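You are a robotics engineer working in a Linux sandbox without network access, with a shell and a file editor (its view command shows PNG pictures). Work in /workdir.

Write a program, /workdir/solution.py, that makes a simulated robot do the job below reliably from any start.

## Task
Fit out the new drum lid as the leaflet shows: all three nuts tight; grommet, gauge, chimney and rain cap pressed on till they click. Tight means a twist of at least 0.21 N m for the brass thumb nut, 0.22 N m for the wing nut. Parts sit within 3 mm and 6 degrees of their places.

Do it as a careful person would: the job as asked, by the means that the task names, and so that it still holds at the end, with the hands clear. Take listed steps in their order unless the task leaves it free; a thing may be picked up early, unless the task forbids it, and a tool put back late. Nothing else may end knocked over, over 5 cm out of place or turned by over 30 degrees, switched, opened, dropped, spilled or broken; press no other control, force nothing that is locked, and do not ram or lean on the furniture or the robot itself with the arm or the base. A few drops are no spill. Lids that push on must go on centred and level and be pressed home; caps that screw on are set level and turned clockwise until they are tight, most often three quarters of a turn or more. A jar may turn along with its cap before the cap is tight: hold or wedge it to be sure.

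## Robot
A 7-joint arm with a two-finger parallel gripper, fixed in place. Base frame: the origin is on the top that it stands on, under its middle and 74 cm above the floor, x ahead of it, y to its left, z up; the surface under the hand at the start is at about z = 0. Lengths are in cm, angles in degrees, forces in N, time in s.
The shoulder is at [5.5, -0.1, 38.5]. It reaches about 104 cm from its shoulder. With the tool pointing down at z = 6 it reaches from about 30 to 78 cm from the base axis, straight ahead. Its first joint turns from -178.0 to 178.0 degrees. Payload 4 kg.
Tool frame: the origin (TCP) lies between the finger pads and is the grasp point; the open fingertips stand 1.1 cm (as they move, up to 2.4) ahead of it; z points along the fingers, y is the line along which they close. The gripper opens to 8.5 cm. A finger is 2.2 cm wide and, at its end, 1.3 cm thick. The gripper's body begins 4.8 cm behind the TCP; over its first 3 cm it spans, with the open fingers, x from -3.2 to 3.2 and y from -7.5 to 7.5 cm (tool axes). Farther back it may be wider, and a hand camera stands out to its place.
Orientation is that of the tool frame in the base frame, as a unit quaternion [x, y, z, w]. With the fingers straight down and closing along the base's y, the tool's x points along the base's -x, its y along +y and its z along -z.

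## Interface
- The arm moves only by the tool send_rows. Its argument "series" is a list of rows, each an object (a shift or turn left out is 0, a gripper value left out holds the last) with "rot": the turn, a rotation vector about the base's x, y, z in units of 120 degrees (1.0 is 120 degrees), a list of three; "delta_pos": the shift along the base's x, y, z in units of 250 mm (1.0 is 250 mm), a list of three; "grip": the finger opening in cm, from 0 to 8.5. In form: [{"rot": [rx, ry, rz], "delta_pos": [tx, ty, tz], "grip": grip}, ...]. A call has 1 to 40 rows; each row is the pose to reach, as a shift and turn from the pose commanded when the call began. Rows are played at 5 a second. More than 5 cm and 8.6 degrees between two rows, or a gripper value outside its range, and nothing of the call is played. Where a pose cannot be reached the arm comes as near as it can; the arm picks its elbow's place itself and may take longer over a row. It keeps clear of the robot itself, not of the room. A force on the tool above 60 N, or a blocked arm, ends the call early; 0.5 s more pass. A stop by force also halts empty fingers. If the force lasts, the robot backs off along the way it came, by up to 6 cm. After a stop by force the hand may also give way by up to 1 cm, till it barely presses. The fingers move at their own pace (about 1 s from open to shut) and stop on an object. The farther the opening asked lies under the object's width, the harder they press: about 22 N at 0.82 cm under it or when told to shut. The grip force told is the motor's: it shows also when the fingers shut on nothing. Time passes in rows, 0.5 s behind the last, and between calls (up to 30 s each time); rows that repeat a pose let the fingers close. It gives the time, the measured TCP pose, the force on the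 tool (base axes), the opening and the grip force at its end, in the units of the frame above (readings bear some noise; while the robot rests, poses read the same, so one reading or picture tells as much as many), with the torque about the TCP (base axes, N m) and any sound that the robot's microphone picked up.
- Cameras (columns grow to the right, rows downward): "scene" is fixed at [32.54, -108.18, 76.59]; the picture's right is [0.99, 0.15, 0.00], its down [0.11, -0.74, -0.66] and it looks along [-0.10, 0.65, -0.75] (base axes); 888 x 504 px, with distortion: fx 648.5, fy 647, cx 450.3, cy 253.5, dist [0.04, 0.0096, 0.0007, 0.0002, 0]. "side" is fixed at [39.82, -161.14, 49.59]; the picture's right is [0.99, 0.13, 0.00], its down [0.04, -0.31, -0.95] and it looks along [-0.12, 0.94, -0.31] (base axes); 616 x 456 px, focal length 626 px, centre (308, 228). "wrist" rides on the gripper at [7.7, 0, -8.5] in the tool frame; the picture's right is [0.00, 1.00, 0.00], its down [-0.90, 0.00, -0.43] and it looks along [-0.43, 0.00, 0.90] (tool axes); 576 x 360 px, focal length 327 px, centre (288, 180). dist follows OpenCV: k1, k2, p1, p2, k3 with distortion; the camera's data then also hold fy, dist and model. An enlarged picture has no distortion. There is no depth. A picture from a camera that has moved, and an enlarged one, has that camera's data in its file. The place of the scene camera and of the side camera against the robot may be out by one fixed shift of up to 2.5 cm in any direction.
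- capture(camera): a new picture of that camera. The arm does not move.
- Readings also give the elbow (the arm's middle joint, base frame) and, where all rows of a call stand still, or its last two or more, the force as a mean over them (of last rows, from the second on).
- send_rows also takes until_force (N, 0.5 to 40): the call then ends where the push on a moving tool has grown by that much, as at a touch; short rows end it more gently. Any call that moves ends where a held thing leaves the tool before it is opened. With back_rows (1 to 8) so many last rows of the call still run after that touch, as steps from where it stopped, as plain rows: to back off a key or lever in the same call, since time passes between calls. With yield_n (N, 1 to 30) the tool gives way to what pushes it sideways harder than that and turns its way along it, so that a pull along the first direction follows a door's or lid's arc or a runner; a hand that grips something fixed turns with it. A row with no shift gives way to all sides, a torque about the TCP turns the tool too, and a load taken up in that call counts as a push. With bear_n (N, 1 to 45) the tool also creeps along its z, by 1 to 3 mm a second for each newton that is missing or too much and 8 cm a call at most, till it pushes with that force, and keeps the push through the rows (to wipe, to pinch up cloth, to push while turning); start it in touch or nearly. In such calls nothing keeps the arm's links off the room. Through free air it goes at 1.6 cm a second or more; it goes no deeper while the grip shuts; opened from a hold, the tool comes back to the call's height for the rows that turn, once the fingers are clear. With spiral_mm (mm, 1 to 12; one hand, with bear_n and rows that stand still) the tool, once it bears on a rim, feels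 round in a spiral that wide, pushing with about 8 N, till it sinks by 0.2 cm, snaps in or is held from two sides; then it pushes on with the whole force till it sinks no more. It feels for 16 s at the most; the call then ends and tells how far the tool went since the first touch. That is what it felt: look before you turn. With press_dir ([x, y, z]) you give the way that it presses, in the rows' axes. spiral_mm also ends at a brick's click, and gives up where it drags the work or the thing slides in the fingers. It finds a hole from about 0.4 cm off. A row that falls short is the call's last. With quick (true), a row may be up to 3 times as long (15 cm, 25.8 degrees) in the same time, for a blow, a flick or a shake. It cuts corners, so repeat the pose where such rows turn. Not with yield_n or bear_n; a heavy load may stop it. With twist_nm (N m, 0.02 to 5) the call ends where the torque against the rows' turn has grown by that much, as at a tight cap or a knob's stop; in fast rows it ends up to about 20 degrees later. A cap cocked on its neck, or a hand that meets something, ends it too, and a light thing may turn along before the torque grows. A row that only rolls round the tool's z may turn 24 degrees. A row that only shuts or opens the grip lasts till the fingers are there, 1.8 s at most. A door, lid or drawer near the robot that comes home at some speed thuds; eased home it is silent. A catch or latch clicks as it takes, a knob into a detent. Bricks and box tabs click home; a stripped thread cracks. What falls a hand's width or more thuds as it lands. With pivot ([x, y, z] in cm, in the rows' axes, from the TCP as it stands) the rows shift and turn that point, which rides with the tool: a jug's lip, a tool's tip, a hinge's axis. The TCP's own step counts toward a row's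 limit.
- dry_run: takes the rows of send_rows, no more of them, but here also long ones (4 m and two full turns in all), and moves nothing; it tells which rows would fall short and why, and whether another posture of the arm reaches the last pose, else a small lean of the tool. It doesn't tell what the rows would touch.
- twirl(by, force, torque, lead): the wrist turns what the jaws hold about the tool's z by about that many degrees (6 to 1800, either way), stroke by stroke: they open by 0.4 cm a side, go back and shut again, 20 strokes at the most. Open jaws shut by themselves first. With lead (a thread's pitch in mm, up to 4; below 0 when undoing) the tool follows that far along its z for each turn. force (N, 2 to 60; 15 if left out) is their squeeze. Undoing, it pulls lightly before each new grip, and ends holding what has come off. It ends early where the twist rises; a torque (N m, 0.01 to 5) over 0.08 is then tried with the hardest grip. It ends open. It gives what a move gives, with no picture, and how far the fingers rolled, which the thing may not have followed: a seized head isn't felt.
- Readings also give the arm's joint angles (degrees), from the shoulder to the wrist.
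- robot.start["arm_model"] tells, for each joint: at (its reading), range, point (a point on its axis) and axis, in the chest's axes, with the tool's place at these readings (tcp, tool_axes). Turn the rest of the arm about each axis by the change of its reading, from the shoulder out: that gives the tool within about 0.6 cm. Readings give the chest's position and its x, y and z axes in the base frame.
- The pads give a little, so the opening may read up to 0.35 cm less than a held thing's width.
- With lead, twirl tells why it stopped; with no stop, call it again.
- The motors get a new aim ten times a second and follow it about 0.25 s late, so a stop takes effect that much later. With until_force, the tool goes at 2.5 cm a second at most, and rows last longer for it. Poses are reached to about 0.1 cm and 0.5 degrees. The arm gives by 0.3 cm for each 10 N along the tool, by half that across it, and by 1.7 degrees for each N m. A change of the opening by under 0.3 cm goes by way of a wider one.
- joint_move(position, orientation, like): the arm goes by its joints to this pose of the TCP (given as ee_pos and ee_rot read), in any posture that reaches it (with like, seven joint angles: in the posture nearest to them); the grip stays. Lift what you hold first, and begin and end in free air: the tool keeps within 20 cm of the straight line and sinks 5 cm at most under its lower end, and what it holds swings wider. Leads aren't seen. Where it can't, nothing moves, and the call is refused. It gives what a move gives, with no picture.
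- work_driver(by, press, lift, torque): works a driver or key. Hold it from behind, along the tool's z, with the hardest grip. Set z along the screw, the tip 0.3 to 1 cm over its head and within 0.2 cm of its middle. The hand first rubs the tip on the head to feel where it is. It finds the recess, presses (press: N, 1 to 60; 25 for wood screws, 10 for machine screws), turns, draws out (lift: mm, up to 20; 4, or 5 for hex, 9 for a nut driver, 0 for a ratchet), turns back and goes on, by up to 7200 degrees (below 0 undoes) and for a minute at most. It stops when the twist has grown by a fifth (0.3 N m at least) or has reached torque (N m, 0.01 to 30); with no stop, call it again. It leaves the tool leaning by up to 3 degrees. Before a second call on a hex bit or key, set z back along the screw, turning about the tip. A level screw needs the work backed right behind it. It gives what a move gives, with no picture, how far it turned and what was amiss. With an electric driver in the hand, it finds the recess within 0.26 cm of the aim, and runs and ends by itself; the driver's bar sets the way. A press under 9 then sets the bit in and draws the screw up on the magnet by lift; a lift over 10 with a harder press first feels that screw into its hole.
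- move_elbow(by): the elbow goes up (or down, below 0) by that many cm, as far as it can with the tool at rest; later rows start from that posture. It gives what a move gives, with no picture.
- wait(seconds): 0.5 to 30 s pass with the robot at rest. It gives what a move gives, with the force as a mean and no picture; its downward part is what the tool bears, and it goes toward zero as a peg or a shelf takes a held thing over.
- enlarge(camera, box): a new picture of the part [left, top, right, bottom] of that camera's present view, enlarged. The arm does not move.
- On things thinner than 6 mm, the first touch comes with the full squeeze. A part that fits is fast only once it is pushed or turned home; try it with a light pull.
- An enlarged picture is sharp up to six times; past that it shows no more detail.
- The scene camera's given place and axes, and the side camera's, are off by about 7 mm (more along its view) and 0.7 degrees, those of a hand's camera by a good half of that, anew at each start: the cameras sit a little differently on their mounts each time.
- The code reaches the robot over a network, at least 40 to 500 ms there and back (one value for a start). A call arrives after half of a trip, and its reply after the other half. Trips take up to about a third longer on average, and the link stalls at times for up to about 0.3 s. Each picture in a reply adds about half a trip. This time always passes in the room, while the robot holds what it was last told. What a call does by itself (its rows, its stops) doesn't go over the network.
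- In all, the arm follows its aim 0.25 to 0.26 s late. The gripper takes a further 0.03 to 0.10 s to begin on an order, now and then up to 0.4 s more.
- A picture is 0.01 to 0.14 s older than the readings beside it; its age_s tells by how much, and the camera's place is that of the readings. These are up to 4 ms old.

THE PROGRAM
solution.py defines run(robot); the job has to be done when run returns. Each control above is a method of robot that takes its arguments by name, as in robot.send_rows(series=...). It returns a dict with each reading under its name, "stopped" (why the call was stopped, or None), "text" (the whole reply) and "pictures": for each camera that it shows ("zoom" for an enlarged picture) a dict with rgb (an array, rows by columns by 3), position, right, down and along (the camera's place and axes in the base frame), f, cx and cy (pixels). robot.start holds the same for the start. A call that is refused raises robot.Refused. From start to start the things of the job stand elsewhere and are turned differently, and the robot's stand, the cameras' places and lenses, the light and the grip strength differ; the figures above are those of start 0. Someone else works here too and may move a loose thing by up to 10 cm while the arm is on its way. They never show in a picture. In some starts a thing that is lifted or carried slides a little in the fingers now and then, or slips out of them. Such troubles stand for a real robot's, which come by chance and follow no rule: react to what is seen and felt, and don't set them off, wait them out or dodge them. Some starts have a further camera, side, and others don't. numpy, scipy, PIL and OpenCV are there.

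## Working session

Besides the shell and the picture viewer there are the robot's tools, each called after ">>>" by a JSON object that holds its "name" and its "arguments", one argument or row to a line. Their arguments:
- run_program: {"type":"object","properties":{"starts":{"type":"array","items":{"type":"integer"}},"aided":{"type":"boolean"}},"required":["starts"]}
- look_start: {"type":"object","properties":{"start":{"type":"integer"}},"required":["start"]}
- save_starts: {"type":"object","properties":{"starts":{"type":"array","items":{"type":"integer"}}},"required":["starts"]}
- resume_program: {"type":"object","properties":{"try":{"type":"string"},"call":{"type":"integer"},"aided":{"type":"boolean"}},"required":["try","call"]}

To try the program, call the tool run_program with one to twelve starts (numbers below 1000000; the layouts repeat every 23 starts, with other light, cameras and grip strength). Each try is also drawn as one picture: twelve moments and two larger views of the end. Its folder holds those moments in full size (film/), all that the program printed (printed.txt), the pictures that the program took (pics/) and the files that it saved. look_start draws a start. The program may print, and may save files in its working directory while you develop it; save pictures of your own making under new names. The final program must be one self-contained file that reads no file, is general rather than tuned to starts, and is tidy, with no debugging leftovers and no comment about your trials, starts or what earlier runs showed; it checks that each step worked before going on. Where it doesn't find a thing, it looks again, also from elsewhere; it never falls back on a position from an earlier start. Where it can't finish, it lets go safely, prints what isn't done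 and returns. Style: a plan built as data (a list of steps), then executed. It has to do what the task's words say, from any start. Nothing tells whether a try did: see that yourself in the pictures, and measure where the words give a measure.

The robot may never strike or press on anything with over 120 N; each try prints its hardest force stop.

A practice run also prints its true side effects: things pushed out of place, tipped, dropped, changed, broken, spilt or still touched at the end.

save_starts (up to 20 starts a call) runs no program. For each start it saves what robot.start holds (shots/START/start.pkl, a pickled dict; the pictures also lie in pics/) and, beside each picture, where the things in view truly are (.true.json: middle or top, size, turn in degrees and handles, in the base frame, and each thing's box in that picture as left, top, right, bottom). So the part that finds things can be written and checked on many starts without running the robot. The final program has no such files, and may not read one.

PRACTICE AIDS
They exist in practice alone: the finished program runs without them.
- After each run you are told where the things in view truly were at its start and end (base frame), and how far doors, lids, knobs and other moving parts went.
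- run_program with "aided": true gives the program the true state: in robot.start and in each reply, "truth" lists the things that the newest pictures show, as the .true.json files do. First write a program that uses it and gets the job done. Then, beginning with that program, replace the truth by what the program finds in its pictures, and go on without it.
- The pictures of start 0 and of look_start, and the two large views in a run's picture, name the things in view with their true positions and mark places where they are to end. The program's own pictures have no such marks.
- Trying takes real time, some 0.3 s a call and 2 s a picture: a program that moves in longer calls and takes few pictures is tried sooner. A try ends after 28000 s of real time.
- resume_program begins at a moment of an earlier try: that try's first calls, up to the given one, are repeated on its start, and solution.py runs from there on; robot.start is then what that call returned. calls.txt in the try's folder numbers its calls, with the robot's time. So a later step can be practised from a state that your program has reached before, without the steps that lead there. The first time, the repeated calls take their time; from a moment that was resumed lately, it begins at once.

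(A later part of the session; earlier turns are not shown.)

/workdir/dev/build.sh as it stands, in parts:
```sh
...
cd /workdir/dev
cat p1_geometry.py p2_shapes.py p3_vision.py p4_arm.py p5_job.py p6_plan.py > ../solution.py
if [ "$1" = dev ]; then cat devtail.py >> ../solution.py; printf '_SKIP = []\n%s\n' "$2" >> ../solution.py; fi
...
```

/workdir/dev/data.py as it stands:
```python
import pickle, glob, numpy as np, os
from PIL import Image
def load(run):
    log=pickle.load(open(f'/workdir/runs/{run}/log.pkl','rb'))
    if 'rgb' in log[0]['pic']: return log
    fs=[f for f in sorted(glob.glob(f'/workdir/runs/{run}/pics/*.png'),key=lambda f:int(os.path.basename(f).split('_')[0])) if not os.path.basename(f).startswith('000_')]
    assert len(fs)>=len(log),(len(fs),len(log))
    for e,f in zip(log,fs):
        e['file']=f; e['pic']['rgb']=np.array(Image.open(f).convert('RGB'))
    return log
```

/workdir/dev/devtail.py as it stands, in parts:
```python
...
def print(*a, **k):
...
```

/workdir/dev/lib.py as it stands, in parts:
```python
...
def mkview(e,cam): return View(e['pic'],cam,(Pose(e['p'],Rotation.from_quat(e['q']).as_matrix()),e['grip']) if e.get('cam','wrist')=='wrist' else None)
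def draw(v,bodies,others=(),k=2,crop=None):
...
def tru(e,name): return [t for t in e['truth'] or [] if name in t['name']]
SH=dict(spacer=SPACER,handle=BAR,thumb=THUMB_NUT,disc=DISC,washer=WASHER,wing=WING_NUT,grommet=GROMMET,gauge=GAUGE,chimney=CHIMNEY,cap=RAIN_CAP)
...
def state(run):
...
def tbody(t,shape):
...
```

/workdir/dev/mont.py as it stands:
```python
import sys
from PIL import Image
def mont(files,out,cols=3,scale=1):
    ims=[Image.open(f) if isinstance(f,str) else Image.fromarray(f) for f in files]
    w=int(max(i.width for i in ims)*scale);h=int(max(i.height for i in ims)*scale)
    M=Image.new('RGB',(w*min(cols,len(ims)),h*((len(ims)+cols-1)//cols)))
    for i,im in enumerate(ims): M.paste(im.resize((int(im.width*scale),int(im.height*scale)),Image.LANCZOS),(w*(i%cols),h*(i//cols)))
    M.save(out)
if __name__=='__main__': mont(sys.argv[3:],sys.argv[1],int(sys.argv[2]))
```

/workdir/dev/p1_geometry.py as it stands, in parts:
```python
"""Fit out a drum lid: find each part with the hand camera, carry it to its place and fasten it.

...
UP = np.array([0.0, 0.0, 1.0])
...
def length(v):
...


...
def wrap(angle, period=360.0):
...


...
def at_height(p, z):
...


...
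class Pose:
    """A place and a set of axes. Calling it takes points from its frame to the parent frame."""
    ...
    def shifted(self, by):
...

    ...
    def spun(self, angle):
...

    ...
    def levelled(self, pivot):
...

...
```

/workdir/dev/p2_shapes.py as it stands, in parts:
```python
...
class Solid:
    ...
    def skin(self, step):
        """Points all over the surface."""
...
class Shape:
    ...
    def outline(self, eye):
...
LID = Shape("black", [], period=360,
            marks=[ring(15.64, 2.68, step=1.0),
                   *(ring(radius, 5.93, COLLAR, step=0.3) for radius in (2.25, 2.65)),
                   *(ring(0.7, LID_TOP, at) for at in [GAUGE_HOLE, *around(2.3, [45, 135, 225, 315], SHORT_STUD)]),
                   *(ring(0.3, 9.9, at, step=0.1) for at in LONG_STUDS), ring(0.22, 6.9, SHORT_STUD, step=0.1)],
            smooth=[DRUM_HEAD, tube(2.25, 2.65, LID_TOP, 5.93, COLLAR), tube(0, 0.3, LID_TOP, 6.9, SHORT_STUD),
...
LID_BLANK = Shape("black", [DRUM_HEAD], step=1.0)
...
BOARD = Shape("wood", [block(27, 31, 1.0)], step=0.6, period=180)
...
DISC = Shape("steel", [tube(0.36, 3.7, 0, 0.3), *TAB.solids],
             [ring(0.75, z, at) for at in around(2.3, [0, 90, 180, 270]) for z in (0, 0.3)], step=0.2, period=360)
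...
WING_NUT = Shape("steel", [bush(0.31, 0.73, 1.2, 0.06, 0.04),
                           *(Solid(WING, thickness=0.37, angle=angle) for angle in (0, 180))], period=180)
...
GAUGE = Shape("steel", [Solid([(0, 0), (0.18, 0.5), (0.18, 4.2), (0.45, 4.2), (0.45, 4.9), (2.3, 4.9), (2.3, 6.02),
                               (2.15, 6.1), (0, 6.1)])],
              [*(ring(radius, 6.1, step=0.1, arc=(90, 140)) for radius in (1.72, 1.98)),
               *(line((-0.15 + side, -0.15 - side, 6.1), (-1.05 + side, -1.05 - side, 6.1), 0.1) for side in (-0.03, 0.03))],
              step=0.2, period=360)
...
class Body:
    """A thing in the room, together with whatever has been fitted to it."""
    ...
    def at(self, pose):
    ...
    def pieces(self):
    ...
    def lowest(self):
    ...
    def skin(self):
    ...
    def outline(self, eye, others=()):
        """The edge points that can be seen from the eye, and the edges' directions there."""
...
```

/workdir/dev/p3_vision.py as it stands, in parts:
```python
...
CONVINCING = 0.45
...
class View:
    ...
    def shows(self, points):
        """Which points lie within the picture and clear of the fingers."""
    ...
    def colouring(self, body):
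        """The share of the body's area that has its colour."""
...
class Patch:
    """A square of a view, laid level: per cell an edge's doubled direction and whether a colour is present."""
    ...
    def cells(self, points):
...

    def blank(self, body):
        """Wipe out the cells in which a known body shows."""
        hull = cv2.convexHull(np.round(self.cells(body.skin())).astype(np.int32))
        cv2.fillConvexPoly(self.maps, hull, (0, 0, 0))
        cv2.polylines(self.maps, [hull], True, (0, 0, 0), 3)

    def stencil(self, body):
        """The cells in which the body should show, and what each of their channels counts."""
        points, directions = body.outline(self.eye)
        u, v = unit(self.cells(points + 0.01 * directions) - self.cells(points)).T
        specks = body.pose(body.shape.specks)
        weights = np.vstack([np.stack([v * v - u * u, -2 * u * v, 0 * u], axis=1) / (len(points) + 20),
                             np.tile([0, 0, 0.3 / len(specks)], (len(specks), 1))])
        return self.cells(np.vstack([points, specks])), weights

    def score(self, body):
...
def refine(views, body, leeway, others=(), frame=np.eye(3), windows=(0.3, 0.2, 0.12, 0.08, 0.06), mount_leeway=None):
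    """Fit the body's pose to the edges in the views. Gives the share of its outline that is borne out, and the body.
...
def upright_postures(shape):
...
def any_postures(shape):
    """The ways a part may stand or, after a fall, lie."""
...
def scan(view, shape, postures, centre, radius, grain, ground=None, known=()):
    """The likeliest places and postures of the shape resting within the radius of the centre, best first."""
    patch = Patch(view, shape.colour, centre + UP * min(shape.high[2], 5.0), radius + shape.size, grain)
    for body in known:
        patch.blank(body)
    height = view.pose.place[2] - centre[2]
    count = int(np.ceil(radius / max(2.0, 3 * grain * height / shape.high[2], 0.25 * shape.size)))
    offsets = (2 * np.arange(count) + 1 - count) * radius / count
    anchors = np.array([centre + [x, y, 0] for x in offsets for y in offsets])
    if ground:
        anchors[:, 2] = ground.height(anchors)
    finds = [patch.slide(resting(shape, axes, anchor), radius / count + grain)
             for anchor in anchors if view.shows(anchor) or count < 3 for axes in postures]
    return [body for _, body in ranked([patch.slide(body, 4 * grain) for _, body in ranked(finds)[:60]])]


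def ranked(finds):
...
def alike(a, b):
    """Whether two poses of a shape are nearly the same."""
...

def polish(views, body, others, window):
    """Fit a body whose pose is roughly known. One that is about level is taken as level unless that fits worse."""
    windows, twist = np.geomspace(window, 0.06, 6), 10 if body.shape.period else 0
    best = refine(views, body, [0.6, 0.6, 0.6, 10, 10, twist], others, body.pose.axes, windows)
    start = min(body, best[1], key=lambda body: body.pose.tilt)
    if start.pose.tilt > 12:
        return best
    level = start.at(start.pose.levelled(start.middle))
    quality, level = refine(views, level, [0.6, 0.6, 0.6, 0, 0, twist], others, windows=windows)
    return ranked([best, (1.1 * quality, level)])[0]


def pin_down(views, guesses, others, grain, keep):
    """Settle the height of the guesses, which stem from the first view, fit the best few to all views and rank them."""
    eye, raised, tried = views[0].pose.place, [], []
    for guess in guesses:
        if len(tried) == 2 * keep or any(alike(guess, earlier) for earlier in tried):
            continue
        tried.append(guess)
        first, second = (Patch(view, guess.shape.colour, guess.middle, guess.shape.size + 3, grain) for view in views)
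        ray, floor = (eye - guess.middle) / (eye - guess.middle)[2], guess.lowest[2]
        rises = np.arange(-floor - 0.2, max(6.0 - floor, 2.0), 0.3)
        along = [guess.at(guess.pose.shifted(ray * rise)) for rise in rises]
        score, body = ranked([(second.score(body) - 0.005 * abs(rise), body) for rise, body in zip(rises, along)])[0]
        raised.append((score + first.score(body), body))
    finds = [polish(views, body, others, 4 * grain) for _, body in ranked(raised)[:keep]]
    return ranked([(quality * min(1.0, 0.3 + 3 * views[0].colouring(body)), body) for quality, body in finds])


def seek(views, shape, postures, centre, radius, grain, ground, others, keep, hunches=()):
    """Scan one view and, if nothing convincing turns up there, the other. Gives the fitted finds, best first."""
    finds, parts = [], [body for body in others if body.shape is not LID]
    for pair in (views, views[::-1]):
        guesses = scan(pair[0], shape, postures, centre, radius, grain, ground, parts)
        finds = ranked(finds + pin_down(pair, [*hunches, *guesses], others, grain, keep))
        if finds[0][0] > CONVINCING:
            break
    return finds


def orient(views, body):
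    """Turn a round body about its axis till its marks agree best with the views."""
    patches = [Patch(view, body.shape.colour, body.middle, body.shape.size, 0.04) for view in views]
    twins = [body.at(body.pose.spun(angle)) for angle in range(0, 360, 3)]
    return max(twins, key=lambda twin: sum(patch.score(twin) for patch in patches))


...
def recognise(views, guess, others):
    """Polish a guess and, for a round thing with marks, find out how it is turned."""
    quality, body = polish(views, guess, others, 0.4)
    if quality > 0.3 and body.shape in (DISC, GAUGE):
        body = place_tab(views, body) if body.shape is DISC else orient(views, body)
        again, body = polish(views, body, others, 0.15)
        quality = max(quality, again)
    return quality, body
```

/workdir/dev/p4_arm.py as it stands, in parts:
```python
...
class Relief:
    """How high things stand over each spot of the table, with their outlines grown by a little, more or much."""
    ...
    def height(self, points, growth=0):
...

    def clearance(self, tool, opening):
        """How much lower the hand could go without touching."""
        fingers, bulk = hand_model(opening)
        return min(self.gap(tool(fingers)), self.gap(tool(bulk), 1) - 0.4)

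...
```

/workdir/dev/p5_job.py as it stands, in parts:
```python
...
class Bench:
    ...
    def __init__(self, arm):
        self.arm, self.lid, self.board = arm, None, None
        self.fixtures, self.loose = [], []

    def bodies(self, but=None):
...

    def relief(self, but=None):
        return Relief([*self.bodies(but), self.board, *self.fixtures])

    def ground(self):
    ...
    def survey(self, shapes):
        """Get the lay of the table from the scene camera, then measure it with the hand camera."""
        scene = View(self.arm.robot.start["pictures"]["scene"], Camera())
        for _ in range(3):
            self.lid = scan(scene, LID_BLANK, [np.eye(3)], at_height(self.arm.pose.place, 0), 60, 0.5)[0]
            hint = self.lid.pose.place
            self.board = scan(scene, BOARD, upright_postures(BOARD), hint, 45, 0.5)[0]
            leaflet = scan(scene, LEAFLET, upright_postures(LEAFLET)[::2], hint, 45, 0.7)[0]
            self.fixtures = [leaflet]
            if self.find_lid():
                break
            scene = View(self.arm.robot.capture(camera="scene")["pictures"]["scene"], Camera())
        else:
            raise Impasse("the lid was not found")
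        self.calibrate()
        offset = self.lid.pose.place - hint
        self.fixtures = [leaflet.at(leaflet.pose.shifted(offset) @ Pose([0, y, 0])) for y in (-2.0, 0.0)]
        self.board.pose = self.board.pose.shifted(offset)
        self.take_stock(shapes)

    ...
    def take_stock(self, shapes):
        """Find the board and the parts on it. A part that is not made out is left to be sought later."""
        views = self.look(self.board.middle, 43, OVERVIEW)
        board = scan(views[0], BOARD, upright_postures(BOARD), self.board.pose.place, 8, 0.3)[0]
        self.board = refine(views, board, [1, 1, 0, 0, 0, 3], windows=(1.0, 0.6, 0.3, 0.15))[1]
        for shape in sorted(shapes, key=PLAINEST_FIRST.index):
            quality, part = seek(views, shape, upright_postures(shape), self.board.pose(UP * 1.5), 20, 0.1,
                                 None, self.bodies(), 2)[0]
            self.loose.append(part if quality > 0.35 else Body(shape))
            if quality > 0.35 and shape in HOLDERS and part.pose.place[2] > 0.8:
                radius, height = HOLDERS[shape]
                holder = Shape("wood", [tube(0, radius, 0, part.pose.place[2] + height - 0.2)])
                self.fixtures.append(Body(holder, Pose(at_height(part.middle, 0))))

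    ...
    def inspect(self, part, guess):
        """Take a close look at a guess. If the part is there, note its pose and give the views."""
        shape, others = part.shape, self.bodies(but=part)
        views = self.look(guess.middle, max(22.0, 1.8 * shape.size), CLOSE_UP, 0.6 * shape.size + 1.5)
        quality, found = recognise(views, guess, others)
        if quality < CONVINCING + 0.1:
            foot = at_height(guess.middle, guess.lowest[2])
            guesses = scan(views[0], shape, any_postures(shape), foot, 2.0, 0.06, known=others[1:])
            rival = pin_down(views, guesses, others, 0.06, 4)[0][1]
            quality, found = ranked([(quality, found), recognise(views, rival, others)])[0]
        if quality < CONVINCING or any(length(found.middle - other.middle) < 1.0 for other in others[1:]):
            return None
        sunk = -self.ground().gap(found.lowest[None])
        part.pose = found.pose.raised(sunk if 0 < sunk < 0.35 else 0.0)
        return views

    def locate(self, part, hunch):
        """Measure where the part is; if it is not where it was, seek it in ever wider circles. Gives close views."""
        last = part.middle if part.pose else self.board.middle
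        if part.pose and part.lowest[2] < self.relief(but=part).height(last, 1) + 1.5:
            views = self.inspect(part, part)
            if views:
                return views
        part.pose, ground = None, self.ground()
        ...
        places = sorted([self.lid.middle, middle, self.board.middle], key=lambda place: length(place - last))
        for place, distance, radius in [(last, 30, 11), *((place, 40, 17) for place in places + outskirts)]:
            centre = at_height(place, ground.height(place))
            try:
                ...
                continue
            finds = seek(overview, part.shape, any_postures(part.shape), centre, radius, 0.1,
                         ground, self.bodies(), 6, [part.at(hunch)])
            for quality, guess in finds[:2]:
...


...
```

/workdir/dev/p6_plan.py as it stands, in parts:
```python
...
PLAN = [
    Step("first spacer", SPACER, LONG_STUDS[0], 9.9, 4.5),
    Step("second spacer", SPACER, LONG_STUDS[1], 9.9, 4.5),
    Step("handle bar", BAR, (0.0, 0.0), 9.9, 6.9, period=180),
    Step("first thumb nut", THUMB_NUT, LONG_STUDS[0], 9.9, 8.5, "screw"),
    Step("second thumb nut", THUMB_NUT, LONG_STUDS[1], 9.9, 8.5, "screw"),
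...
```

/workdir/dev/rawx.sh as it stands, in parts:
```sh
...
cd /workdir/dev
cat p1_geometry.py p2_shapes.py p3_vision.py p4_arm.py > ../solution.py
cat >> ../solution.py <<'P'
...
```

```bash
cd /workdir/dev; cp p?_*.py bak/; python3 - <<'E'
import re
s=open('p3_vision.py').read()
s=s.replace('''    def blank(self, body):
        """Wipe out the cells in which a known body shows."""
        hull = cv2.convexHull(np.round(self.cells(body.skin())).astype(np.int32))
        cv2.fillConvexPoly(self.maps, hull, (0, 0, 0))
        cv2.polylines(self.maps, [hull], True, (0, 0, 0), 3)
''','''    def blank(self, body):
        """Wipe out a known body: its edges and, if it is too small to have things lying on it, all within them."""
        for shape, pose in body.pieces():
            if shape.size < 7.2:
                cv2.fillConvexPoly(self.maps, cv2.convexHull(self.whole_cells(pose(shape.specks))), (0, 0, 0))
        points, directions = body.outline(self.eye)
        strokes = np.stack([points - 0.3 * directions, points + 0.3 * directions], axis=1)
        cv2.polylines(self.maps, list(self.whole_cells(strokes)), False, (0, 0, 0), 2)
''')
s=s.replace('''    def blank(self, body):''','''    def whole_cells(self, points):
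        return np.round(self.cells(points)).astype(np.int32)

    def blank(self, body):''')
s=s.replace('''def polish(views, body, others, window):
    """Fit a body whose pose is roughly known. One that is about level is taken as level unless that fits worse."""
    windows, twist = np.geomspace(window, 0.06, 6), 10 if body.shape.period else 0
    best = refine(views, body, [0.6, 0.6, 0.6, 10, 10, twist], others, body.pose.axes, windows)
    start = min(body, best[1], key=lambda body: body.pose.tilt)
    if start.pose.tilt > 12:
        return best
    level = start.at(start.pose.levelled(start.middle))
    quality, level = refine(views, level, [0.6, 0.6, 0.6, 0, 0, twist], others, windows=windows)
    return ranked([best, (1.1 * quality, level)])[0]
''','''def credit(views, body, others):
    """How much a fit counts: less for a body that would be largely hidden or is of the wrong colour."""
    shown = max(view.shows(body.outline(view.pose.place, others)[0]).sum() / len(body.outline(view.pose.place)[0])
                for view in views)
    tinted = max(view.colouring(body) for view in views)
    return min(1.0, shown / 0.75) ** 2 * min(1.0, 0.3 + 3 * tinted)


def polish(views, body, others, window):
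    """Fit a body whose pose is roughly known. One that is about level is taken as level unless that fits worse."""
    windows, twist = np.geomspace(window, 0.06, 6), 10 if body.shape.period else 0
    fits = [refine(views, body, [0.6, 0.6, 0.6, 10, 10, twist], others, body.pose.axes, windows)]
    start = min(body, fits[0][1], key=lambda body: body.pose.tilt)
    if start.pose.tilt < 12:
        level = start.at(start.pose.levelled(start.middle))
        quality, level = refine(views, level, [0.6, 0.6, 0.6, 0, 0, twist], others, windows=windows)
        fits.append((1.1 * quality, level))
    return ranked([(quality * credit(views, fit, others), fit) for quality, fit in fits])[0]
''')
s=s.replace('''    finds = [polish(views, body, others, 4 * grain) for _, body in ranked(raised)[:keep]]
    return ranked([(quality * min(1.0, 0.3 + 3 * views[0].colouring(body)), body) for quality, body in finds])
''','''    return ranked([polish(views, body, others, 4 * grain) for _, body in ranked(raised)[:keep]])
''')
s=s.replace('''    finds, parts = [], [body for body in others if body.shape is not LID]
''','''    finds = []
''').replace("ground, parts)","ground, others)")
s=s.replace("body.shape in (DISC, GAUGE):","body.shape in (DISC, GAUGE, WING_NUT):")
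open('p3_vision.py','w').write(s)
s=open('p5_job.py').read()
s=s.replace("known=others[1:])","known=others)")
open('p5_job.py','w').write(s)
E
cat >> lib.py <<'E'
def world(run,e,target):
    """lid with fitted parts and loose parts (from the truth of the run's pictures up to e), without the target step's part"""
    L,cam,lid,board=state(run); names=[s.name for s in PLAN]; k=names.index(target)
    T=tru(e,'drum lid')
    for s in PLAN[:k]: lid.fitted.append(Body(s.shape,Pose([*s.spot,s.seat])))
    home={'spacer':[(31.8,-57.3,2.2)],'handle':[(28.6,-63.3,2.8)],'thumb':[(36.4,-61.9,1.8),(41,-66.5,1.8)],'disc':[(36.1,-49.5,2.9)],'washer':[(42.4,-55.9,2.2)],'wing':[(37.5,-72.1,2.1)],'grommet':[(48.1,-60.8,2.4)],'gauge':[(53.7,-55.2,4.5)],'chimney':[(41.4,-42.8,4.5)],'cap':[(47.4,-48.8,3.0)]}
    loose=[]
    for s in PLAN[k+1:]:
        key=[n for n in SH if SH[n] is s.shape][0]; loose.append(tbody(dict(centre=home[key].pop(),yaw=-45),s.shape))
    return L,cam,lid,board,loose
E
cat > t12.py <<'E'
from lib import *
for s,i in ((9,79),(0,88),(1,69),(2,78),(6,73),(8,71),(11,76)):
    run=f'019_start{s}'; L,cam,lid,board,loose=world(run,load(run)[i],'wing nut')
    views=[mkview(L[j],cam) for j in (i,i+1)]; t=tru(L[i],'wing')[0]; others=[lid,*loose]
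    g=tbody(t,WING_NUT); g.pose=g.pose.spun(-32)
    q,b=recognise(views,g,others); print(s,round(q,2),b.middle-t['centre'],round(b.pose.tilt),round(wrap(b.pose.yaw-t['yaw'],180)),end=' | ')
    gs=scan(views[0],WING_NUT,any_postures(WING_NUT),at_height(g.middle,5.2),2.0,0.06,known=others)
    print([(round(q,2),round(length(b.middle-t['centre']),1),round(b.pose.tilt)) for q,b in pin_down(views,gs,others,0.06,4)])
E
export OMP_NUM_THREADS=1; python3 t12.py; grep -n -E 'picture|PRINT|=====' ../runs/019_start7/trace.txt | cut -c1-90 | tail -22;  awk '/===== wing nut/{f=1} f' ../runs/019_start4/trace.txt | grep -E 'picture|PRINT|=====|left' | cut -c1-150
```

```text
9 0.78 [ 0.05  0.11 -0.12] 0 0 | [(np.float64(0.21), np.float64(3.2), 110), (0.17, np.float64(2.7), 103), (np.float64(0.09), np.float64(3.0), 11), (np.float64(0.0), np.float64(3.7), 135)]
0 0.73 [ 0.09  0.03 -0.05] 0 0 | [(np.float64(0.2), np.float64(2.8), 109), (np.float64(0.2), np.float64(2.9), 106), (0.17, np.float64(2.3), 89), (np.float64(0.09), np.float64(3.1), 72)]
1 0.7 [-0.04  0.05 -0.08] 0 0 | [(0.21, np.float64(2.7), 114), (0.19, np.float64(1.9), 65), (0.15, np.float64(1.8), 108), (np.float64(0.08), np.float64(2.8), 47)]
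2 0.7 [ 0.02 -0.04 -0.08] 0 0 | [(0.2, np.float64(2.5), 114), (0.2, np.float64(2.0), 110), (0.2, np.float64(2.4), 116), (0.19, np.float64(2.0), 115)]
6 0.76 [-0.06  0.05 -0.15] 0 0 | [(np.float64(0.17), np.float64(2.8), 104), (np.float64(0.15), np.float64(2.9), 110), (np.float64(0.1), np.float64(2.8), 103), (np.float64(0.0), np.float64(3.8), 112)]
8 0.69 [ 0.03 -0.02 -0.09] 0 0 | [(0.23, np.float64(2.6), 116), (0.21, np.float64(2.0), 109), (np.float64(0.15), np.float64(2.9), 113), (np.float64(0.0), np.float64(2.8), 112)]
11 0.75 [-0.17  0.04 -0.11] 0 0 | [(0.26, np.float64(2.0), 111), (0.25, np.float64(1.9), 111), (0.23, np.float64(2.1), 109), (np.float64(0.05), np.float64(2.8), 40)]
10:    6 picture 2 wrist
12:    8 picture 3 wrist
14:    10 picture 4 wrist
18:    12 picture 5 wrist
20:    14 picture 6 wrist
48:===== first spacer t 39.6 call 14
50:    16 picture 7 zoom
52:    18 picture 8 zoom
56:    20 picture 9 zoom
65:PRINT first spacer: the part slipped out of the fingers; trying again
69:    30 picture 10 wrist
71:    32 picture 11 wrist
75:    34 picture 12 zoom
77:    36 picture 13 zoom
83:    38 picture 14 zoom
85:    40 picture 15 zoom
91:    42 picture 16 wrist
93:    44 picture 17 wrist
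97:    46 picture 18 zoom
99:    48 picture 19 zoom
106:PRINT Stopped: a part lies where the hand cannot take it. Not done: first spacer, seco
108:PRINT end t 160.2 calls 49 cpu 77
===== wing nut t 878.2 call 446
    448 picture 73 zoom
    450 picture 74 zoom
    452 picture 75 zoom
    458 send 19 t 910.4 [21.25, -53.78, 9.37] F [-0.4, -0.9, -0.7] [0.02, 0.01, 0.03] g 0.0 22.8 [-93, 53, -19, 93, 6, 26, 56]  row 11: the held thing
PRINT wing nut: the part slipped out of the fingers; trying again
    462 picture 76 wrist
    464 picture 77 wrist
    466 picture 78 zoom
    468 picture 79 zoom
    470 picture 80 wrist
    472 picture 81 wrist
    474 picture 82 zoom
    476 picture 83 zoom
PRINT Stopped: a part lies where the hand cannot take it. Not done: wing nut, grommet, gauge, chimney, rain cap.
PRINT end t 1011.0 calls 477 cpu 302
```

```bash
cd /workdir/dev; python3 - <<'E'
s=open('p3_vision.py').read()
s=s.replace('''        for shape, pose in body.pieces():
            if shape.size < 7.2:
                cv2.fillConvexPoly(self.maps, cv2.convexHull(self.whole_cells(pose(shape.specks))), (0, 0, 0))
''','''        if body.shape.size < DISC.size:
            cv2.fillConvexPoly(self.maps, cv2.convexHull(self.whole_cells(body.skin())), (0, 0, 0))
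''')
open('p3_vision.py','w').write(s)
E
sed -i 's/print(\[(round(q,2),round(length(b.middle-t\[.centre.\]),1),round(b.pose.tilt)) for/print(*[f"{q:.2f} d{length(b.middle-t[chr(99)+chr(101)+chr(110)+chr(116)+chr(114)+chr(101)]):.1f} t{b.pose.tilt:.0f};" for/' t12.py
cat > t13.py <<'E'
from lib import *
def sh(f,t): return ' '.join(f"{q:.2f} d{length(b.middle-t['centre']):.1f} t{b.pose.tilt:.0f};" for q,b in f[:4])
ims=[]
for run,name,key,ids in (('019_start4','wing nut','wing',(76,80)),('019_start7','first spacer','spacer',(10,16))):
  for i in ids:
    L,cam,lid,board,loose=world(run,load(run)[i],name); shape=SH[key]
    views=[mkview(L[j],cam) for j in (i,i+1)]; T=[t for j in range(i,len(L)) for t in tru(L[j],key) if t.get('tilt') or key=='wing']; t=T[0] if T else dict(centre=[29.3,-62.9,2.1])
    ground=Relief([Body(LID_BLANK,lid.pose),board]); v=views[0]
    # centre: where the two view axes meet the ground
    c=np.mean([w.pose.place+ (d:=w.pose.axes@[0,-0.12,1])*((3-w.pose.place[2])/d[2]) for w in views],axis=0); c=at_height(c,ground.height(c))
    t0=time.time(); f=seek(views,shape,any_postures(shape),c,11 if i==ids[0] else 17,0.1,ground,[lid,*loose],6)
    print(run,i,c,t['centre'],sh(f,t),round(time.time()-t0))
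    ims.append(draw(v,[f[0][1]],[lid],k=1))
cv2.imwrite('/tmp/a.png',np.vstack([np.hstack(ims[:2]),np.hstack(ims[2:])])[...,::-1])
E
export OMP_NUM_THREADS=1; python3 t12.py & python3 t13.py; wait
```

```text
9 0.78 [ 0.05  0.11 -0.12] 0 0 | 0.21 d3.2 t110; 0.17 d2.7 t103; 0.03 d3.1 t36; 0.00 d3.7 t135;
0 0.73 [ 0.09  0.03 -0.05] 0 0 | 0.24 d1.8 t62; 0.20 d2.8 t109; 0.20 d2.9 t106; 0.17 d2.3 t89;
1 0.7 [-0.04  0.05 -0.08] 0 0 | 0.24 d1.4 t94; 0.23 d1.5 t93; 0.21 d2.7 t114; 0.15 d1.8 t108;
2 0.7 [ 0.02 -0.04 -0.08] 0 0 | 0.20 d2.5 t114; 0.20 d2.0 t110; 0.19 d2.0 t115; 0.14 d3.0 t13;
6 0.76 [-0.06  0.05 -0.15] 0 0 | 0.17 d2.8 t104; 0.15 d2.9 t110; 0.10 d2.8 t103; 0.00 d3.8 t112;
8 0.69 [ 0.03 -0.02 -0.09] 0 0 | 0.23 d2.6 t116; 0.21 d2.0 t109; 0.15 d2.9 t113; 0.00 d2.8 t112;
11 0.75 [-0.17  0.04 -0.11] 0 0 | 0.26 d2.0 t111; 0.25 d1.9 t111; 0.23 d2.1 t109; 0.05 d3.0 t17;
019_start4 76 [ 21.87 -54.03   0.  ] [29.3, -62.9, 2.1] 0.24 d20.0 t67; 0.22 d19.5 t67; 0.22 d19.7 t65; 0.20 d21.9 t65; 74
019_start4 80 [ 26.97 -45.29   0.  ] [29.3, -62.9, 2.1] 0.39 d33.7 t57; 0.35 d36.2 t64; 0.34 d36.2 t63; 0.20 d35.2 t110; 101
019_start7 10 [ 17.74 -38.35   4.49] [27.1, -47.7, 0.8] 0.32 d1.5 t62; 0.32 d1.7 t59; 0.27 d21.8 t68; 0.25 d21.8 t66; 10
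019_start7 16 [ 15.25 -33.46   4.49] [27.1, -47.7, 0.8] 0.41 d26.3 t58; 0.40 d26.8 t58; 0.39 d30.4 t65; 0.36 d31.3 t90; 16
```

View /tmp/a.png

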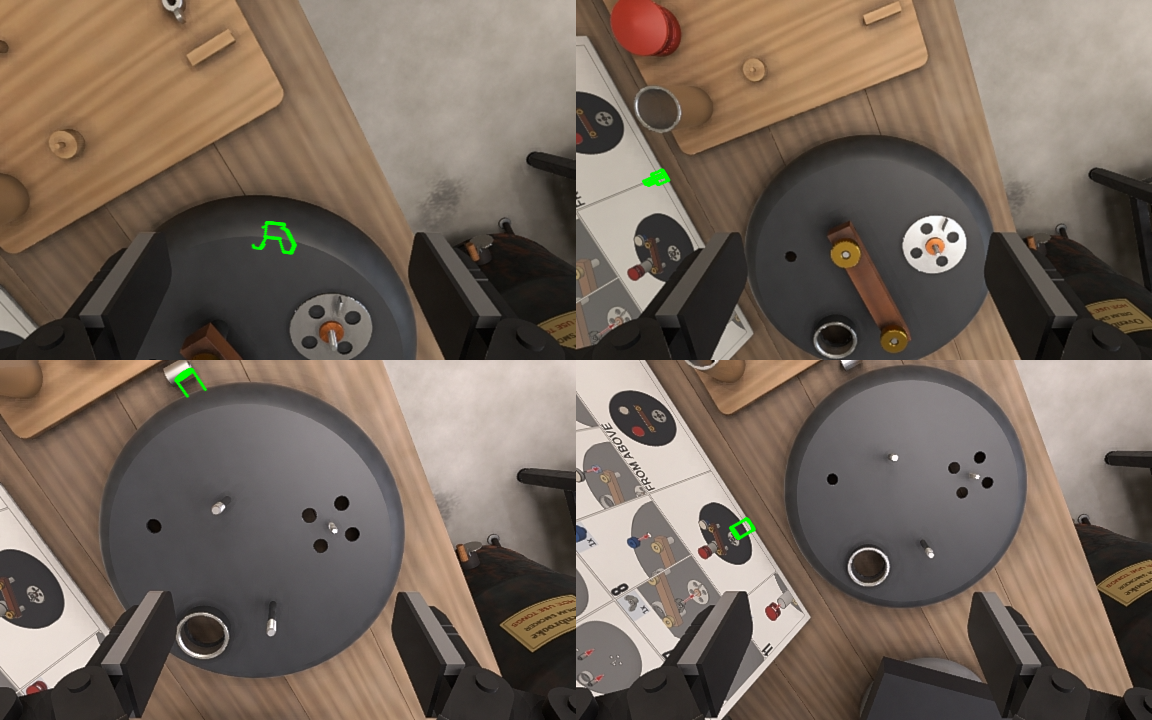

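```bash
cd /workdir/dev; cat > t14.py <<'E'
from lib import *
ims=[]
for s,i in ((9,79),(0,88),(1,69)):
    run=f'019_start{s}'; L,cam,lid,board,loose=world(run,load(run)[i],'wing nut')
    views=[mkview(L[j],cam) for j in (i,i+1)]; t=tru(L[i],'wing')[0]; others=[lid,*loose]
    g=tbody(t,WING_NUT); q,b=recognise(views,g,others)
    p=Patch(views[0],'steel',at_height(b.middle,7.4),5.8,0.06); s0=p.score(b)
    for o in others: p.blank(o)
    gs=scan(views[0],WING_NUT,any_postures(WING_NUT),at_height(g.middle,5.2),2.0,0.06,known=others)
    print(s0,p.score(b),[(round(p.score(x),2),round(length(x.middle-b.middle),1).item(),round(x.pose.tilt)) for x in gs[:12]])
    m=np.dstack([length(p.maps[...,:2])]*2+[p.maps[...,2]*.5])*255
    ims.append(np.vstack([draw(views[0],[b],others,crop=5),cv2.resize(m.clip(0,255).astype(np.uint8),(400,400))]))
cv2.imwrite('/tmp/a.png',np.hstack(ims)[...,::-1])
E
export OMP_NUM_THREADS=1; python3 t14.py
```

```text
0.6840057549083609 0.32519656604255287 [(0.42, 1.7, 90), (0.35, 2.0, 112), (0.4, 2.7, 112), (0.39, 1.9, 112), (0.38, 2.6, 40), (0.4, 2.0, 112), (0.39, 1.5, 135), (0.37, 2.5, 112), (0.38, 1.2, 90), (0.38, 1.7, 20), (0.37, 1.6, 135), (0.37, 2.6, 20)]
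0.5773190444168189 0.32081838395661133 [(0.41, 2.1, 112), (0.4, 1.8, 112), (0.39, 1.9, 112), (0.39, 1.8, 112), (0.38, 1.7, 65), (0.39, 2.1, 90), (0.39, 1.9, 112), (0.37, 1.8, 112), (0.38, 1.8, 135), (0.38, 2.0, 90), (0.38, 1.5, 112), (0.36, 2.5, 65)]
0.6693255962240652 0.3396724802596567 [(0.4, 1.7, 112), (0.38, 1.9, 112), (0.39, 1.4, 90), (0.38, 1.6, 90), (0.36, 1.6, 112), (0.37, 2.0, 112), (0.36, 1.6, 112), (0.37, 1.6, 160), (0.36, 1.6, 40), (0.36, 1.6, 65), (0.35, 1.7, 65), (0.35, 1.5, 135)]
```

View /tmp/a.png

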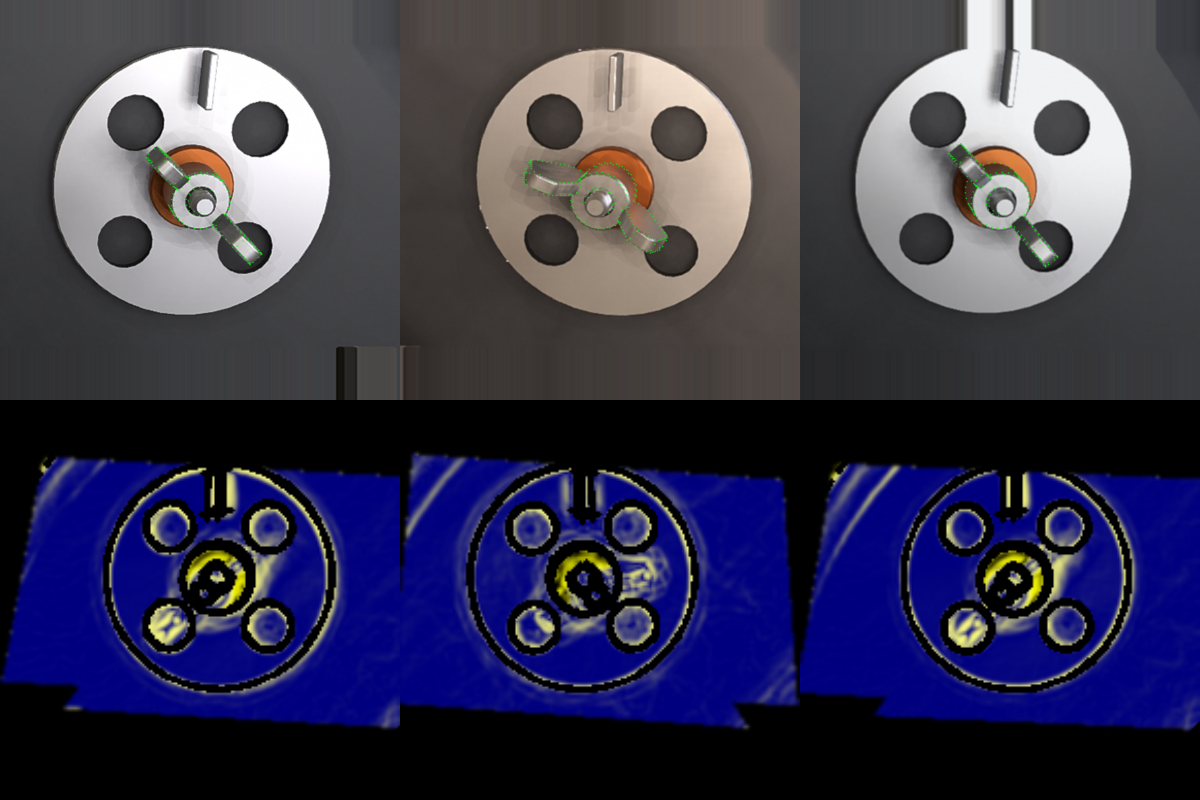

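```bash
cd /workdir/dev; python3 - <<'E'
s=open('p3_vision.py').read()
a=s.index('    def whole_cells'); b=s.index('    def stencil')
s=s[:a]+'''    def blank(self, body):
        """Wipe out the cells in which a known body shows."""
        hull = cv2.convexHull(np.round(self.cells(body.skin())).astype(np.int32))
        cv2.fillConvexPoly(self.maps, hull, (0, 0, 0))
        cv2.polylines(self.maps, [hull], True, (0, 0, 0), 3)

'''+s[b:]
s=s.replace('''    for body in known:
        patch.blank(body)
''','''    for body in known:
        if body.shape not in (LID, BOARD):
            patch.blank(body)
''')
open('p3_vision.py','w').write(s)
E
sed -i 's/2.0,0.06,known=others)/2.0,G,known=others)/; s/pin_down(views,gs,others,0.06,4)/pin_down(views,gs,others,G,4)/; 2i G=float(sys.argv[1])' t12.py; export OMP_NUM_THREADS=1; (python3 t12.py 0.09 > /tmp/o1 &  python3 t12.py 0.13 > /tmp/o2; wait); cut -d'|' -f2 /tmp/o1; echo; cut -d'|' -f2 /tmp/o2
```

```text
 0.05 d3.4 t176; 0.00 d3.3 t160; 0.00 d3.2 t160; 0.00 d3.7 t160;
 0.17 d3.5 t176; 0.02 d3.1 t22; 0.01 d2.9 t25; 0.00 d3.3 t135;
 0.42 d0.2 t18; 0.14 d3.4 t179; 0.12 d3.4 t178; 0.00 d3.9 t160;
 0.10 d3.4 t177; 0.06 d3.5 t173; 0.05 d3.2 t30; 0.04 d3.4 t175;
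 0.04 d3.1 t43; 0.04 d3.2 t32; 0.02 d3.3 t22; 0.00 d3.6 t160;
 0.32 d2.9 t0; 0.13 d3.4 t176; 0.12 d3.4 t179; 0.09 d3.0 t34;
 0.19 d3.1 t162; 0.04 d2.9 t14; 0.03 d3.0 t26; 0.00 d3.5 t160;

 0.00 d3.5 t160; 0.00 d3.6 t160; 0.00 d3.5 t166; 0.00 d3.7 t160;
 0.06 d2.8 t6; 0.04 d3.1 t37; 0.01 d3.4 t164; 0.00 d3.5 t165;
 0.12 d3.5 t176; 0.10 d3.4 t173; 0.09 d3.5 t174; 0.06 d3.4 t177;
 0.12 d3.4 t179; 0.07 d3.4 t173; 0.05 d3.5 t178; 0.05 d3.5 t173;
 0.01 d3.3 t136; 0.01 d3.4 t20; 0.00 d3.5 t160; 0.00 d3.4 t160;
 0.13 d3.6 t178; 0.13 d3.4 t179; 0.12 d3.4 t179; 0.10 d3.4 t174;
 0.04 d3.5 t174; 0.00 d3.5 t165; 0.00 d3.3 t160; 0.00 d3.7 t160;
```

```bash
cd /workdir/dev; cat > t14.py <<'E'
from lib import *
for s,i in ((9,79),(0,88),(1,69),(2,78)):
    run=f'019_start{s}'; L,cam,lid,board,loose=world(run,load(run)[i],'wing nut')
    views=[mkview(L[j],cam) for j in (i,i+1)]; t=tru(L[i],'wing')[0]; others=[lid,*loose]
    g=tbody(t,WING_NUT); q,b=recognise(views,g,others)
    for G in (0.06,0.11):
        p=Patch(views[0],'steel',at_height(b.middle,7.4),5.8,G); p2=Patch(views[1],'steel',at_height(b.middle,7.4),5.8,G)
        gs=scan(views[0],WING_NUT,any_postures(WING_NUT),at_height(g.middle,5.2),2.0,G,known=others)
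        print(G,round(p.score(b),2),round(p2.score(b),2),' '.join(f'{p.score(x):.2f}/{p2.score(x):.2f} d{length(x.middle-b.middle):.1f} t{x.pose.tilt:.0f};' for x in gs[:60:8]),[k for k,x in enumerate(gs) if alike(x,b)])
E
export OMP_NUM_THREADS=1; python3 t14.py
```

```text
0.06 0.68 0.64 0.62/0.27 d2.3 t160; 0.58/0.47 d1.8 t112; 0.57/0.29 d1.7 t20; 0.55/0.50 d0.3 t40; 0.55/0.31 d2.7 t20; 0.54/0.36 d1.6 t40; 0.52/0.27 d2.8 t20; 0.47/0.38 d1.7 t112; [11]
0.11 0.53 0.5 0.68/0.25 d2.3 t160; 0.60/0.34 d1.9 t160; 0.61/0.34 d1.8 t65; 0.59/0.34 d2.0 t135; 0.58/0.32 d2.3 t20; 0.57/0.29 d1.2 t160; 0.54/0.30 d2.1 t135; 0.51/0.28 d2.2 t0; []
0.06 0.58 0.71 0.60/0.35 d2.7 t135; 0.56/0.31 d2.2 t20; 0.53/0.34 d1.6 t65; 0.53/0.34 d2.7 t40; 0.53/0.42 d1.7 t112; 0.51/0.44 d2.0 t112; 0.51/0.24 d1.0 t160; 0.46/0.32 d2.0 t112; []
0.11 0.48 0.59 0.66/0.34 d2.7 t135; 0.61/0.39 d1.6 t65; 0.60/0.32 d1.6 t65; 0.57/0.24 d2.3 t20; 0.58/0.32 d2.3 t20; 0.56/0.23 d1.6 t40; 0.55/0.28 d2.3 t40; 0.52/0.31 d2.1 t112; []
0.06 0.67 0.59 0.63/0.39 d0.3 t20; 0.56/0.30 d1.6 t65; 0.54/0.44 d0.1 t0; 0.54/0.27 d2.7 t40; 0.53/0.24 d2.8 t160; 0.53/0.31 d1.2 t160; 0.51/0.32 d2.1 t135; 0.48/0.33 d2.0 t135; []
0.11 0.53 0.51 0.63/0.28 d1.9 t160; 0.60/0.27 d2.4 t40; 0.60/0.42 d1.7 t65; 0.58/0.43 d2.4 t40; 0.57/0.29 d2.3 t160; 0.55/0.16 d2.1 t135; 0.54/0.30 d1.9 t0; 0.49/0.51 d1.7 t112; []
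0.06 0.68 0.61 0.62/0.45 d0.2 t20; 0.57/0.43 d1.6 t65; 0.55/0.43 d2.3 t135; 0.53/0.42 d0.3 t40; 0.54/0.34 d1.0 t160; 0.53/0.37 d2.0 t135; 0.50/0.27 d2.0 t135; 0.46/0.45 d1.6 t112; [10]
0.11 0.53 0.49 0.62/0.29 d2.8 t160; 0.61/0.38 d2.8 t20; 0.59/0.43 d2.4 t40; 0.57/0.33 d2.8 t20; 0.58/0.35 d2.9 t20; 0.56/0.34 d2.1 t20; 0.55/0.25 d2.4 t20; 0.48/0.47 d1.7 t112; []
```

```bash
cd /workdir/dev; python3 - <<'E'
s=open('p3_vision.py').read()
a=s.index('def pin_down'); b=s.index('def orient')
s=s[:a]+'''def pin_down(views, guesses, ground, others, grain, keep):
    """Settle the height of the guesses, which stem from the first view, fit the best few to both views and rank them."""
    eye, raised, tried = views[0].pose.place, [], []
    for guess in guesses:
        if len(tried) == 5 * keep or any(alike(guess, earlier) for earlier in tried):
            continue
        tried.append(guess)
        first, second = (Patch(view, guess.shape.colour, guess.middle, guess.shape.size + 3, grain) for view in views)
        ray, floor = (eye - guess.middle) / (eye - guess.middle)[2], guess.lowest[2]
        along = [guess.at(guess.pose.shifted(ray * rise)) for rise in np.arange(-floor, max(6.0 - floor, 2.0), 0.3)]
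        score, body = ranked([(second.score(body) - 0.005 * length(body.middle - guess.middle), body)
                              for body in [guess, *along] if body is guess or not ground.buries(body)])[0]
        raised.append((score + first.score(body), body))
    return ranked([polish(views, body, others, 4 * grain) for _, body in ranked(raised)[:keep]])


def seek(views, shape, postures, centre, radius, ground, others, keep, hunches=()):
    """Scan one view and, if nothing convincing turns up there, the other. Gives the fitted finds, best first."""
    finds = []
    for pair in (views, views[::-1]):
        guesses = scan(pair[0], shape, postures, centre, radius, 0.1, ground, others)
        finds = ranked(finds + pin_down(pair, [*hunches, *guesses], ground, others, 0.1, keep))
        if finds[0][0] > CONVINCING:
            break
    return finds


'''+s[b:]
open('p3_vision.py','w').write(s)
s=open('p4_arm.py').read()
s=s.replace('''    def clearance(self, tool''','''    def buries(self, body):
        specks = body.pose(body.shape.specks)
        return np.mean(specks[:, 2] < self.height(specks) - 0.3) > 0.15

    def clearance(self, tool''')
open('p4_arm.py','w').write(s)
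s=open('p5_job.py').read()
s=s.replace('''        self.fixtures, self.loose = [], []
''','''        self.leaflet, self.holders, self.loose = [], [], []
''')
s=s.replace('''    def relief(self, but=None):
        return Relief([*self.bodies(but), self.board, *self.fixtures])
''','''    def scenery(self, but=None):
        return [*self.bodies(but), self.board, *self.leaflet]

    def relief(self, but=None):
        return Relief(self.scenery(but) + self.holders)
''')
s=s.replace("self.fixtures = [leaflet]","self.leaflet = [leaflet]").replace("self.fixtures = [leaflet.at","self.leaflet = [leaflet.at").replace("self.fixtures.append","self.holders.append")
s=s.replace('''            quality, part = seek(views, shape, upright_postures(shape), self.board.pose(UP * 1.5), 20, 0.1,
                                 None, self.bodies(), 2)[0]
''','''            quality, part = seek(views, shape, upright_postures(shape), self.board.pose(UP * 1.5), 20,
                                 self.ground(), self.bodies(), 2)[0]
''')
s=s.replace('''        shape, others = part.shape, self.bodies(but=part)
''','''        shape, others, ground = part.shape, self.bodies(but=part), self.ground()
''')
s=s.replace('''            guesses = scan(views[0], shape, any_postures(shape), foot, 2.0, 0.06, known=others)
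            rival = pin_down(views, guesses, others, 0.06, 4)[0][1]
''','''            grain = max(0.06, 0.015 * shape.size)
            guesses = scan(views[0], shape, any_postures(shape), foot, 2.0, grain, known=others)
            rival = pin_down(views, guesses, ground, others, grain, 6)[0][1]
''')
s=s.replace("sunk = -self.ground().gap","sunk = -ground.gap")
s=s.replace('''centre, radius, 0.1,
                         ground, self.bodies(), 6, [part.at(hunch)])''','''centre, radius,
                         ground, self.scenery(), 6, [part.at(hunch)])''')
s=s.replace("[(last, 30, 11),","[(last, 34, 14),")
open('p5_job.py','w').write(s)
E
sed -i 's/pin_down(views,gs,others,G,4)/pin_down(views,gs,Relief([Body(LID_BLANK,lid.pose),board]),others,G,6)/' t12.py; sed -i 's/,0.1,ground,\[lid,\*loose\],6)/,ground,[lid,*loose,board],6)/' t13.py; export OMP_NUM_THREADS=1; python3 t12.py 0.06 | cut -d'|' -f2 & python3 t13.py; wait; cat mock.py | head -40; cat t8.py
```

```text
 0.78 d0.2 t0; 0.51 d1.0 t141; 0.50 d0.1 t18; 0.48 d0.3 t17; 0.41 d0.3 t37; 0.25 d2.3 t113;
 0.25 d2.7 t1; 0.21 d2.3 t154; 0.16 d2.5 t37; 0.11 d2.8 t15; 0.09 d2.8 t16; 0.09 d2.8 t32;
 0.45 d0.1 t18; 0.41 d0.2 t19; 0.41 d0.1 t19; 0.36 d0.3 t22; 0.24 d2.8 t110; 0.19 d2.7 t38;
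 0.40 d0.1 t0; 0.38 d0.1 t18; 0.37 d0.3 t34; 0.28 d2.9 t0; 0.21 d2.0 t115; 0.10 d3.1 t106;
 0.76 d0.2 t0; 0.21 d2.7 t34; 0.19 d2.9 t0; 0.10 d2.9 t21; 0.10 d2.7 t33; 0.02 d3.6 t107;
 0.44 d0.1 t18; 0.43 d0.1 t0; 0.42 d0.3 t18; 0.40 d0.3 t34; 0.20 d2.8 t39; 0.03 d3.3 t106;
 0.52 d0.2 t19; 0.46 d0.3 t17; 0.43 d1.0 t132; 0.28 d2.0 t114; 0.24 d2.1 t110; 0.17 d2.8 t167;
019_start4 76 [ 21.87 -54.03   0.  ] [29.3, -62.9, 2.1] 0.24 d20.0 t67; 0.22 d20.6 t111; 0.22 d19.7 t65; 0.21 d20.2 t112; 59
019_start4 80 [ 26.97 -45.29   0.  ] [29.3, -62.9, 2.1] 0.47 d27.8 t0; 0.41 d27.6 t14; 0.41 d27.6 t15; 0.37 d27.2 t16; 74
019_start7 10 [ 17.74 -38.35   4.49] [27.1, -47.7, 0.8] 0.30 d23.1 t65; 0.28 d22.3 t63; 0.28 d22.3 t63; 0.26 d19.1 t10; 16
019_start7 16 [ 15.25 -33.46   4.49] [27.1, -47.7, 0.8] 0.43 d28.2 t67; 0.35 d29.7 t67; 0.34 d30.6 t65; 0.34 d30.6 t66; 23
from lib import *
class R:
    start=pickle.load(open('/workdir/shots/0/start.pkl','rb'))
FOOT=[(SPACER,(28.3,-53.7,1)),(SPACER,(31.8,-57.3,1)),(BAR,(28.6,-63.3,2)),(THUMB_NUT,(36.4,-61.9,1)),(THUMB_NUT,(41,-66.5,1)),(DISC,(36.1,-49.5,2.2)),(WASHER,(42.4,-55.9,2)),(WING_NUT,(37.5,-72.1,1)),(GROMMET,(48.1,-60.8,1.4)),(GAUGE,(53.7,-55.2,1.4)),(CHIMNEY,(41.4,-42.8,1)),(RAIN_CAP,(47.4,-48.8,1))]
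def world(lid=(13.8,-31.8,-46)):
    f=Fitter(R()); b=f.bench
    b.lid=Body(LID,Pose([lid[0],lid[1],0],spin(lid[2]))); b.board=Body(BOARD,Pose([39.2,-56.9,0],spin(-45)))
    lf=Body(LEAFLET,Pose([44.4,-21.4,0],spin(-41))); b.fixtures=[lf,lf.at(lf.pose@Pose([0,-2,0]))]
    for sh,p in FOOT:
        b.loose.append(Body(sh,Pose(p,spin(-45))))
        if sh in HOLDERS: b.fixtures.append(Body(Shape('wood',[tube(0,HOLDERS[sh][0],0,p[2]+HOLDERS[sh][1]-.2)]),Pose(at_height(p,0))))
    return f
def choose(f,part,step):
    pl=Planner(f.bench,part,[]); turns=[(0.0,a) for a in range(0,360,step.period or 15)]
    if part.shape is GAUGE: turns=[(6.0*bool(a),a) for _,a in turns]
    return pl,pl.direct(f.goal(step),turns,0.05 if step.fastening=="press" else .35)
def show(f,c):
    if not c: return None
    g,t=c; return f'lean {g.lean} head {g.heading:.0f} w {g.grip.width} tips {g.hand(UP*fingertip(g.grip.width))[2]:.2f} cost {g.cost:.1f} pick {np.array(f.arm.posture(g.pose@g.hand)).round(0)} place {np.array(f.arm.posture(t@g.hand)).round(0)} tilt {t.tilt:.0f} yaw {t.yaw:.0f}'
if __name__=='__main__':
    f=world(); print(f.arm.links,f.arm.shoulder,f.arm.eye.place,f.arm.eye.axes)
    for p,yaw,lean in (((13.89,-35.11,26.62),-140,15),((15.43,-34.67,26.76),0,15),((53.63,-55.23,8.49),-90,0),((32.09,-52.48,30.33),-55,22)): print(np.array(f.arm.posture(Pose(p,tool_axes(yaw,lean)))))
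    for step in PLAN:
        pass
        part=[p for p in f.bench.loose if p.shape is step.shape][0]; t0=time.time()
        pl,c=choose(f,part,step); print(step.name,show(f,c),round(time.time()-t0,1))
        for nm,pt in (('part',part.middle),('goal',f.goal(step)(part.shape.middle))):
            s=f.bench.stances(pt,max(22,1.8*part.shape.size),pl.relief,(-.2,.2),0); print('     look',nm,s[0].place,round(slant(s[0])),np.array(f.arm.posture(s[0])).round(0))
        f.bench.loose.remove(part); part.pose=Pose([*step.spot,step.seat]); f.bench.lid.fitted.append(part)
from lib import *
ims=[]
def rect(v,pose,z,half,n=450):
    x,y=np.meshgrid(np.linspace(-half,half,n),np.linspace(half,-half,n))
    im=sample(v.image,v.project(pose(np.dstack([x,y,0*x+z])))).clip(0,255).astype(np.uint8).copy()
    for k in range(-int(half),int(half)+1):
        u=int((k+half)/(2*half)*(n-1)); cv2.line(im,(u,0),(u,8),(0,255,0)); cv2.line(im,(0,u),(8,u),(0,255,0))
    return im
for s in range(1,9):
    L,cam,lid=calibrated(s)
    for i,e in enumerate(L):
        if e['tag']=='near1 gauge' and len(ims)<3:
            V=[mkview(x,cam) for x in L[i:i+2]]; t=tru(L[6],'gauge')[0]
            q,f=refine(V,Body(GAUGE,Pose(at_height(t['centre'],1.4),spin(-45))),[.5,.5,.5,0,0,0]); ims.append(rect(V[0],f.pose,6.1,2.5))
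L,cam,lid=calibrated(2)
e=[e for e in L if e['tag']=='board']
ims.append(rect(mkview(e[1],cam),Pose([39.2,-56.9,0],spin(-45)),1.0,17))
e=[e for e in L if e['tag']=='after']
ims.append(rect(mkview(e[3],cam),Pose([39.2,-56.9,0],spin(-45)),1.0,17))
L,cam,lid=calibrated(4);e=[e for e in L if e['tag']=='after']
ims.append(rect(mkview(e[3],cam),Pose([39.2,-56.9,0],spin(-45)),1.0,17))
mont(ims,'/tmp/a.png',3,1)
```

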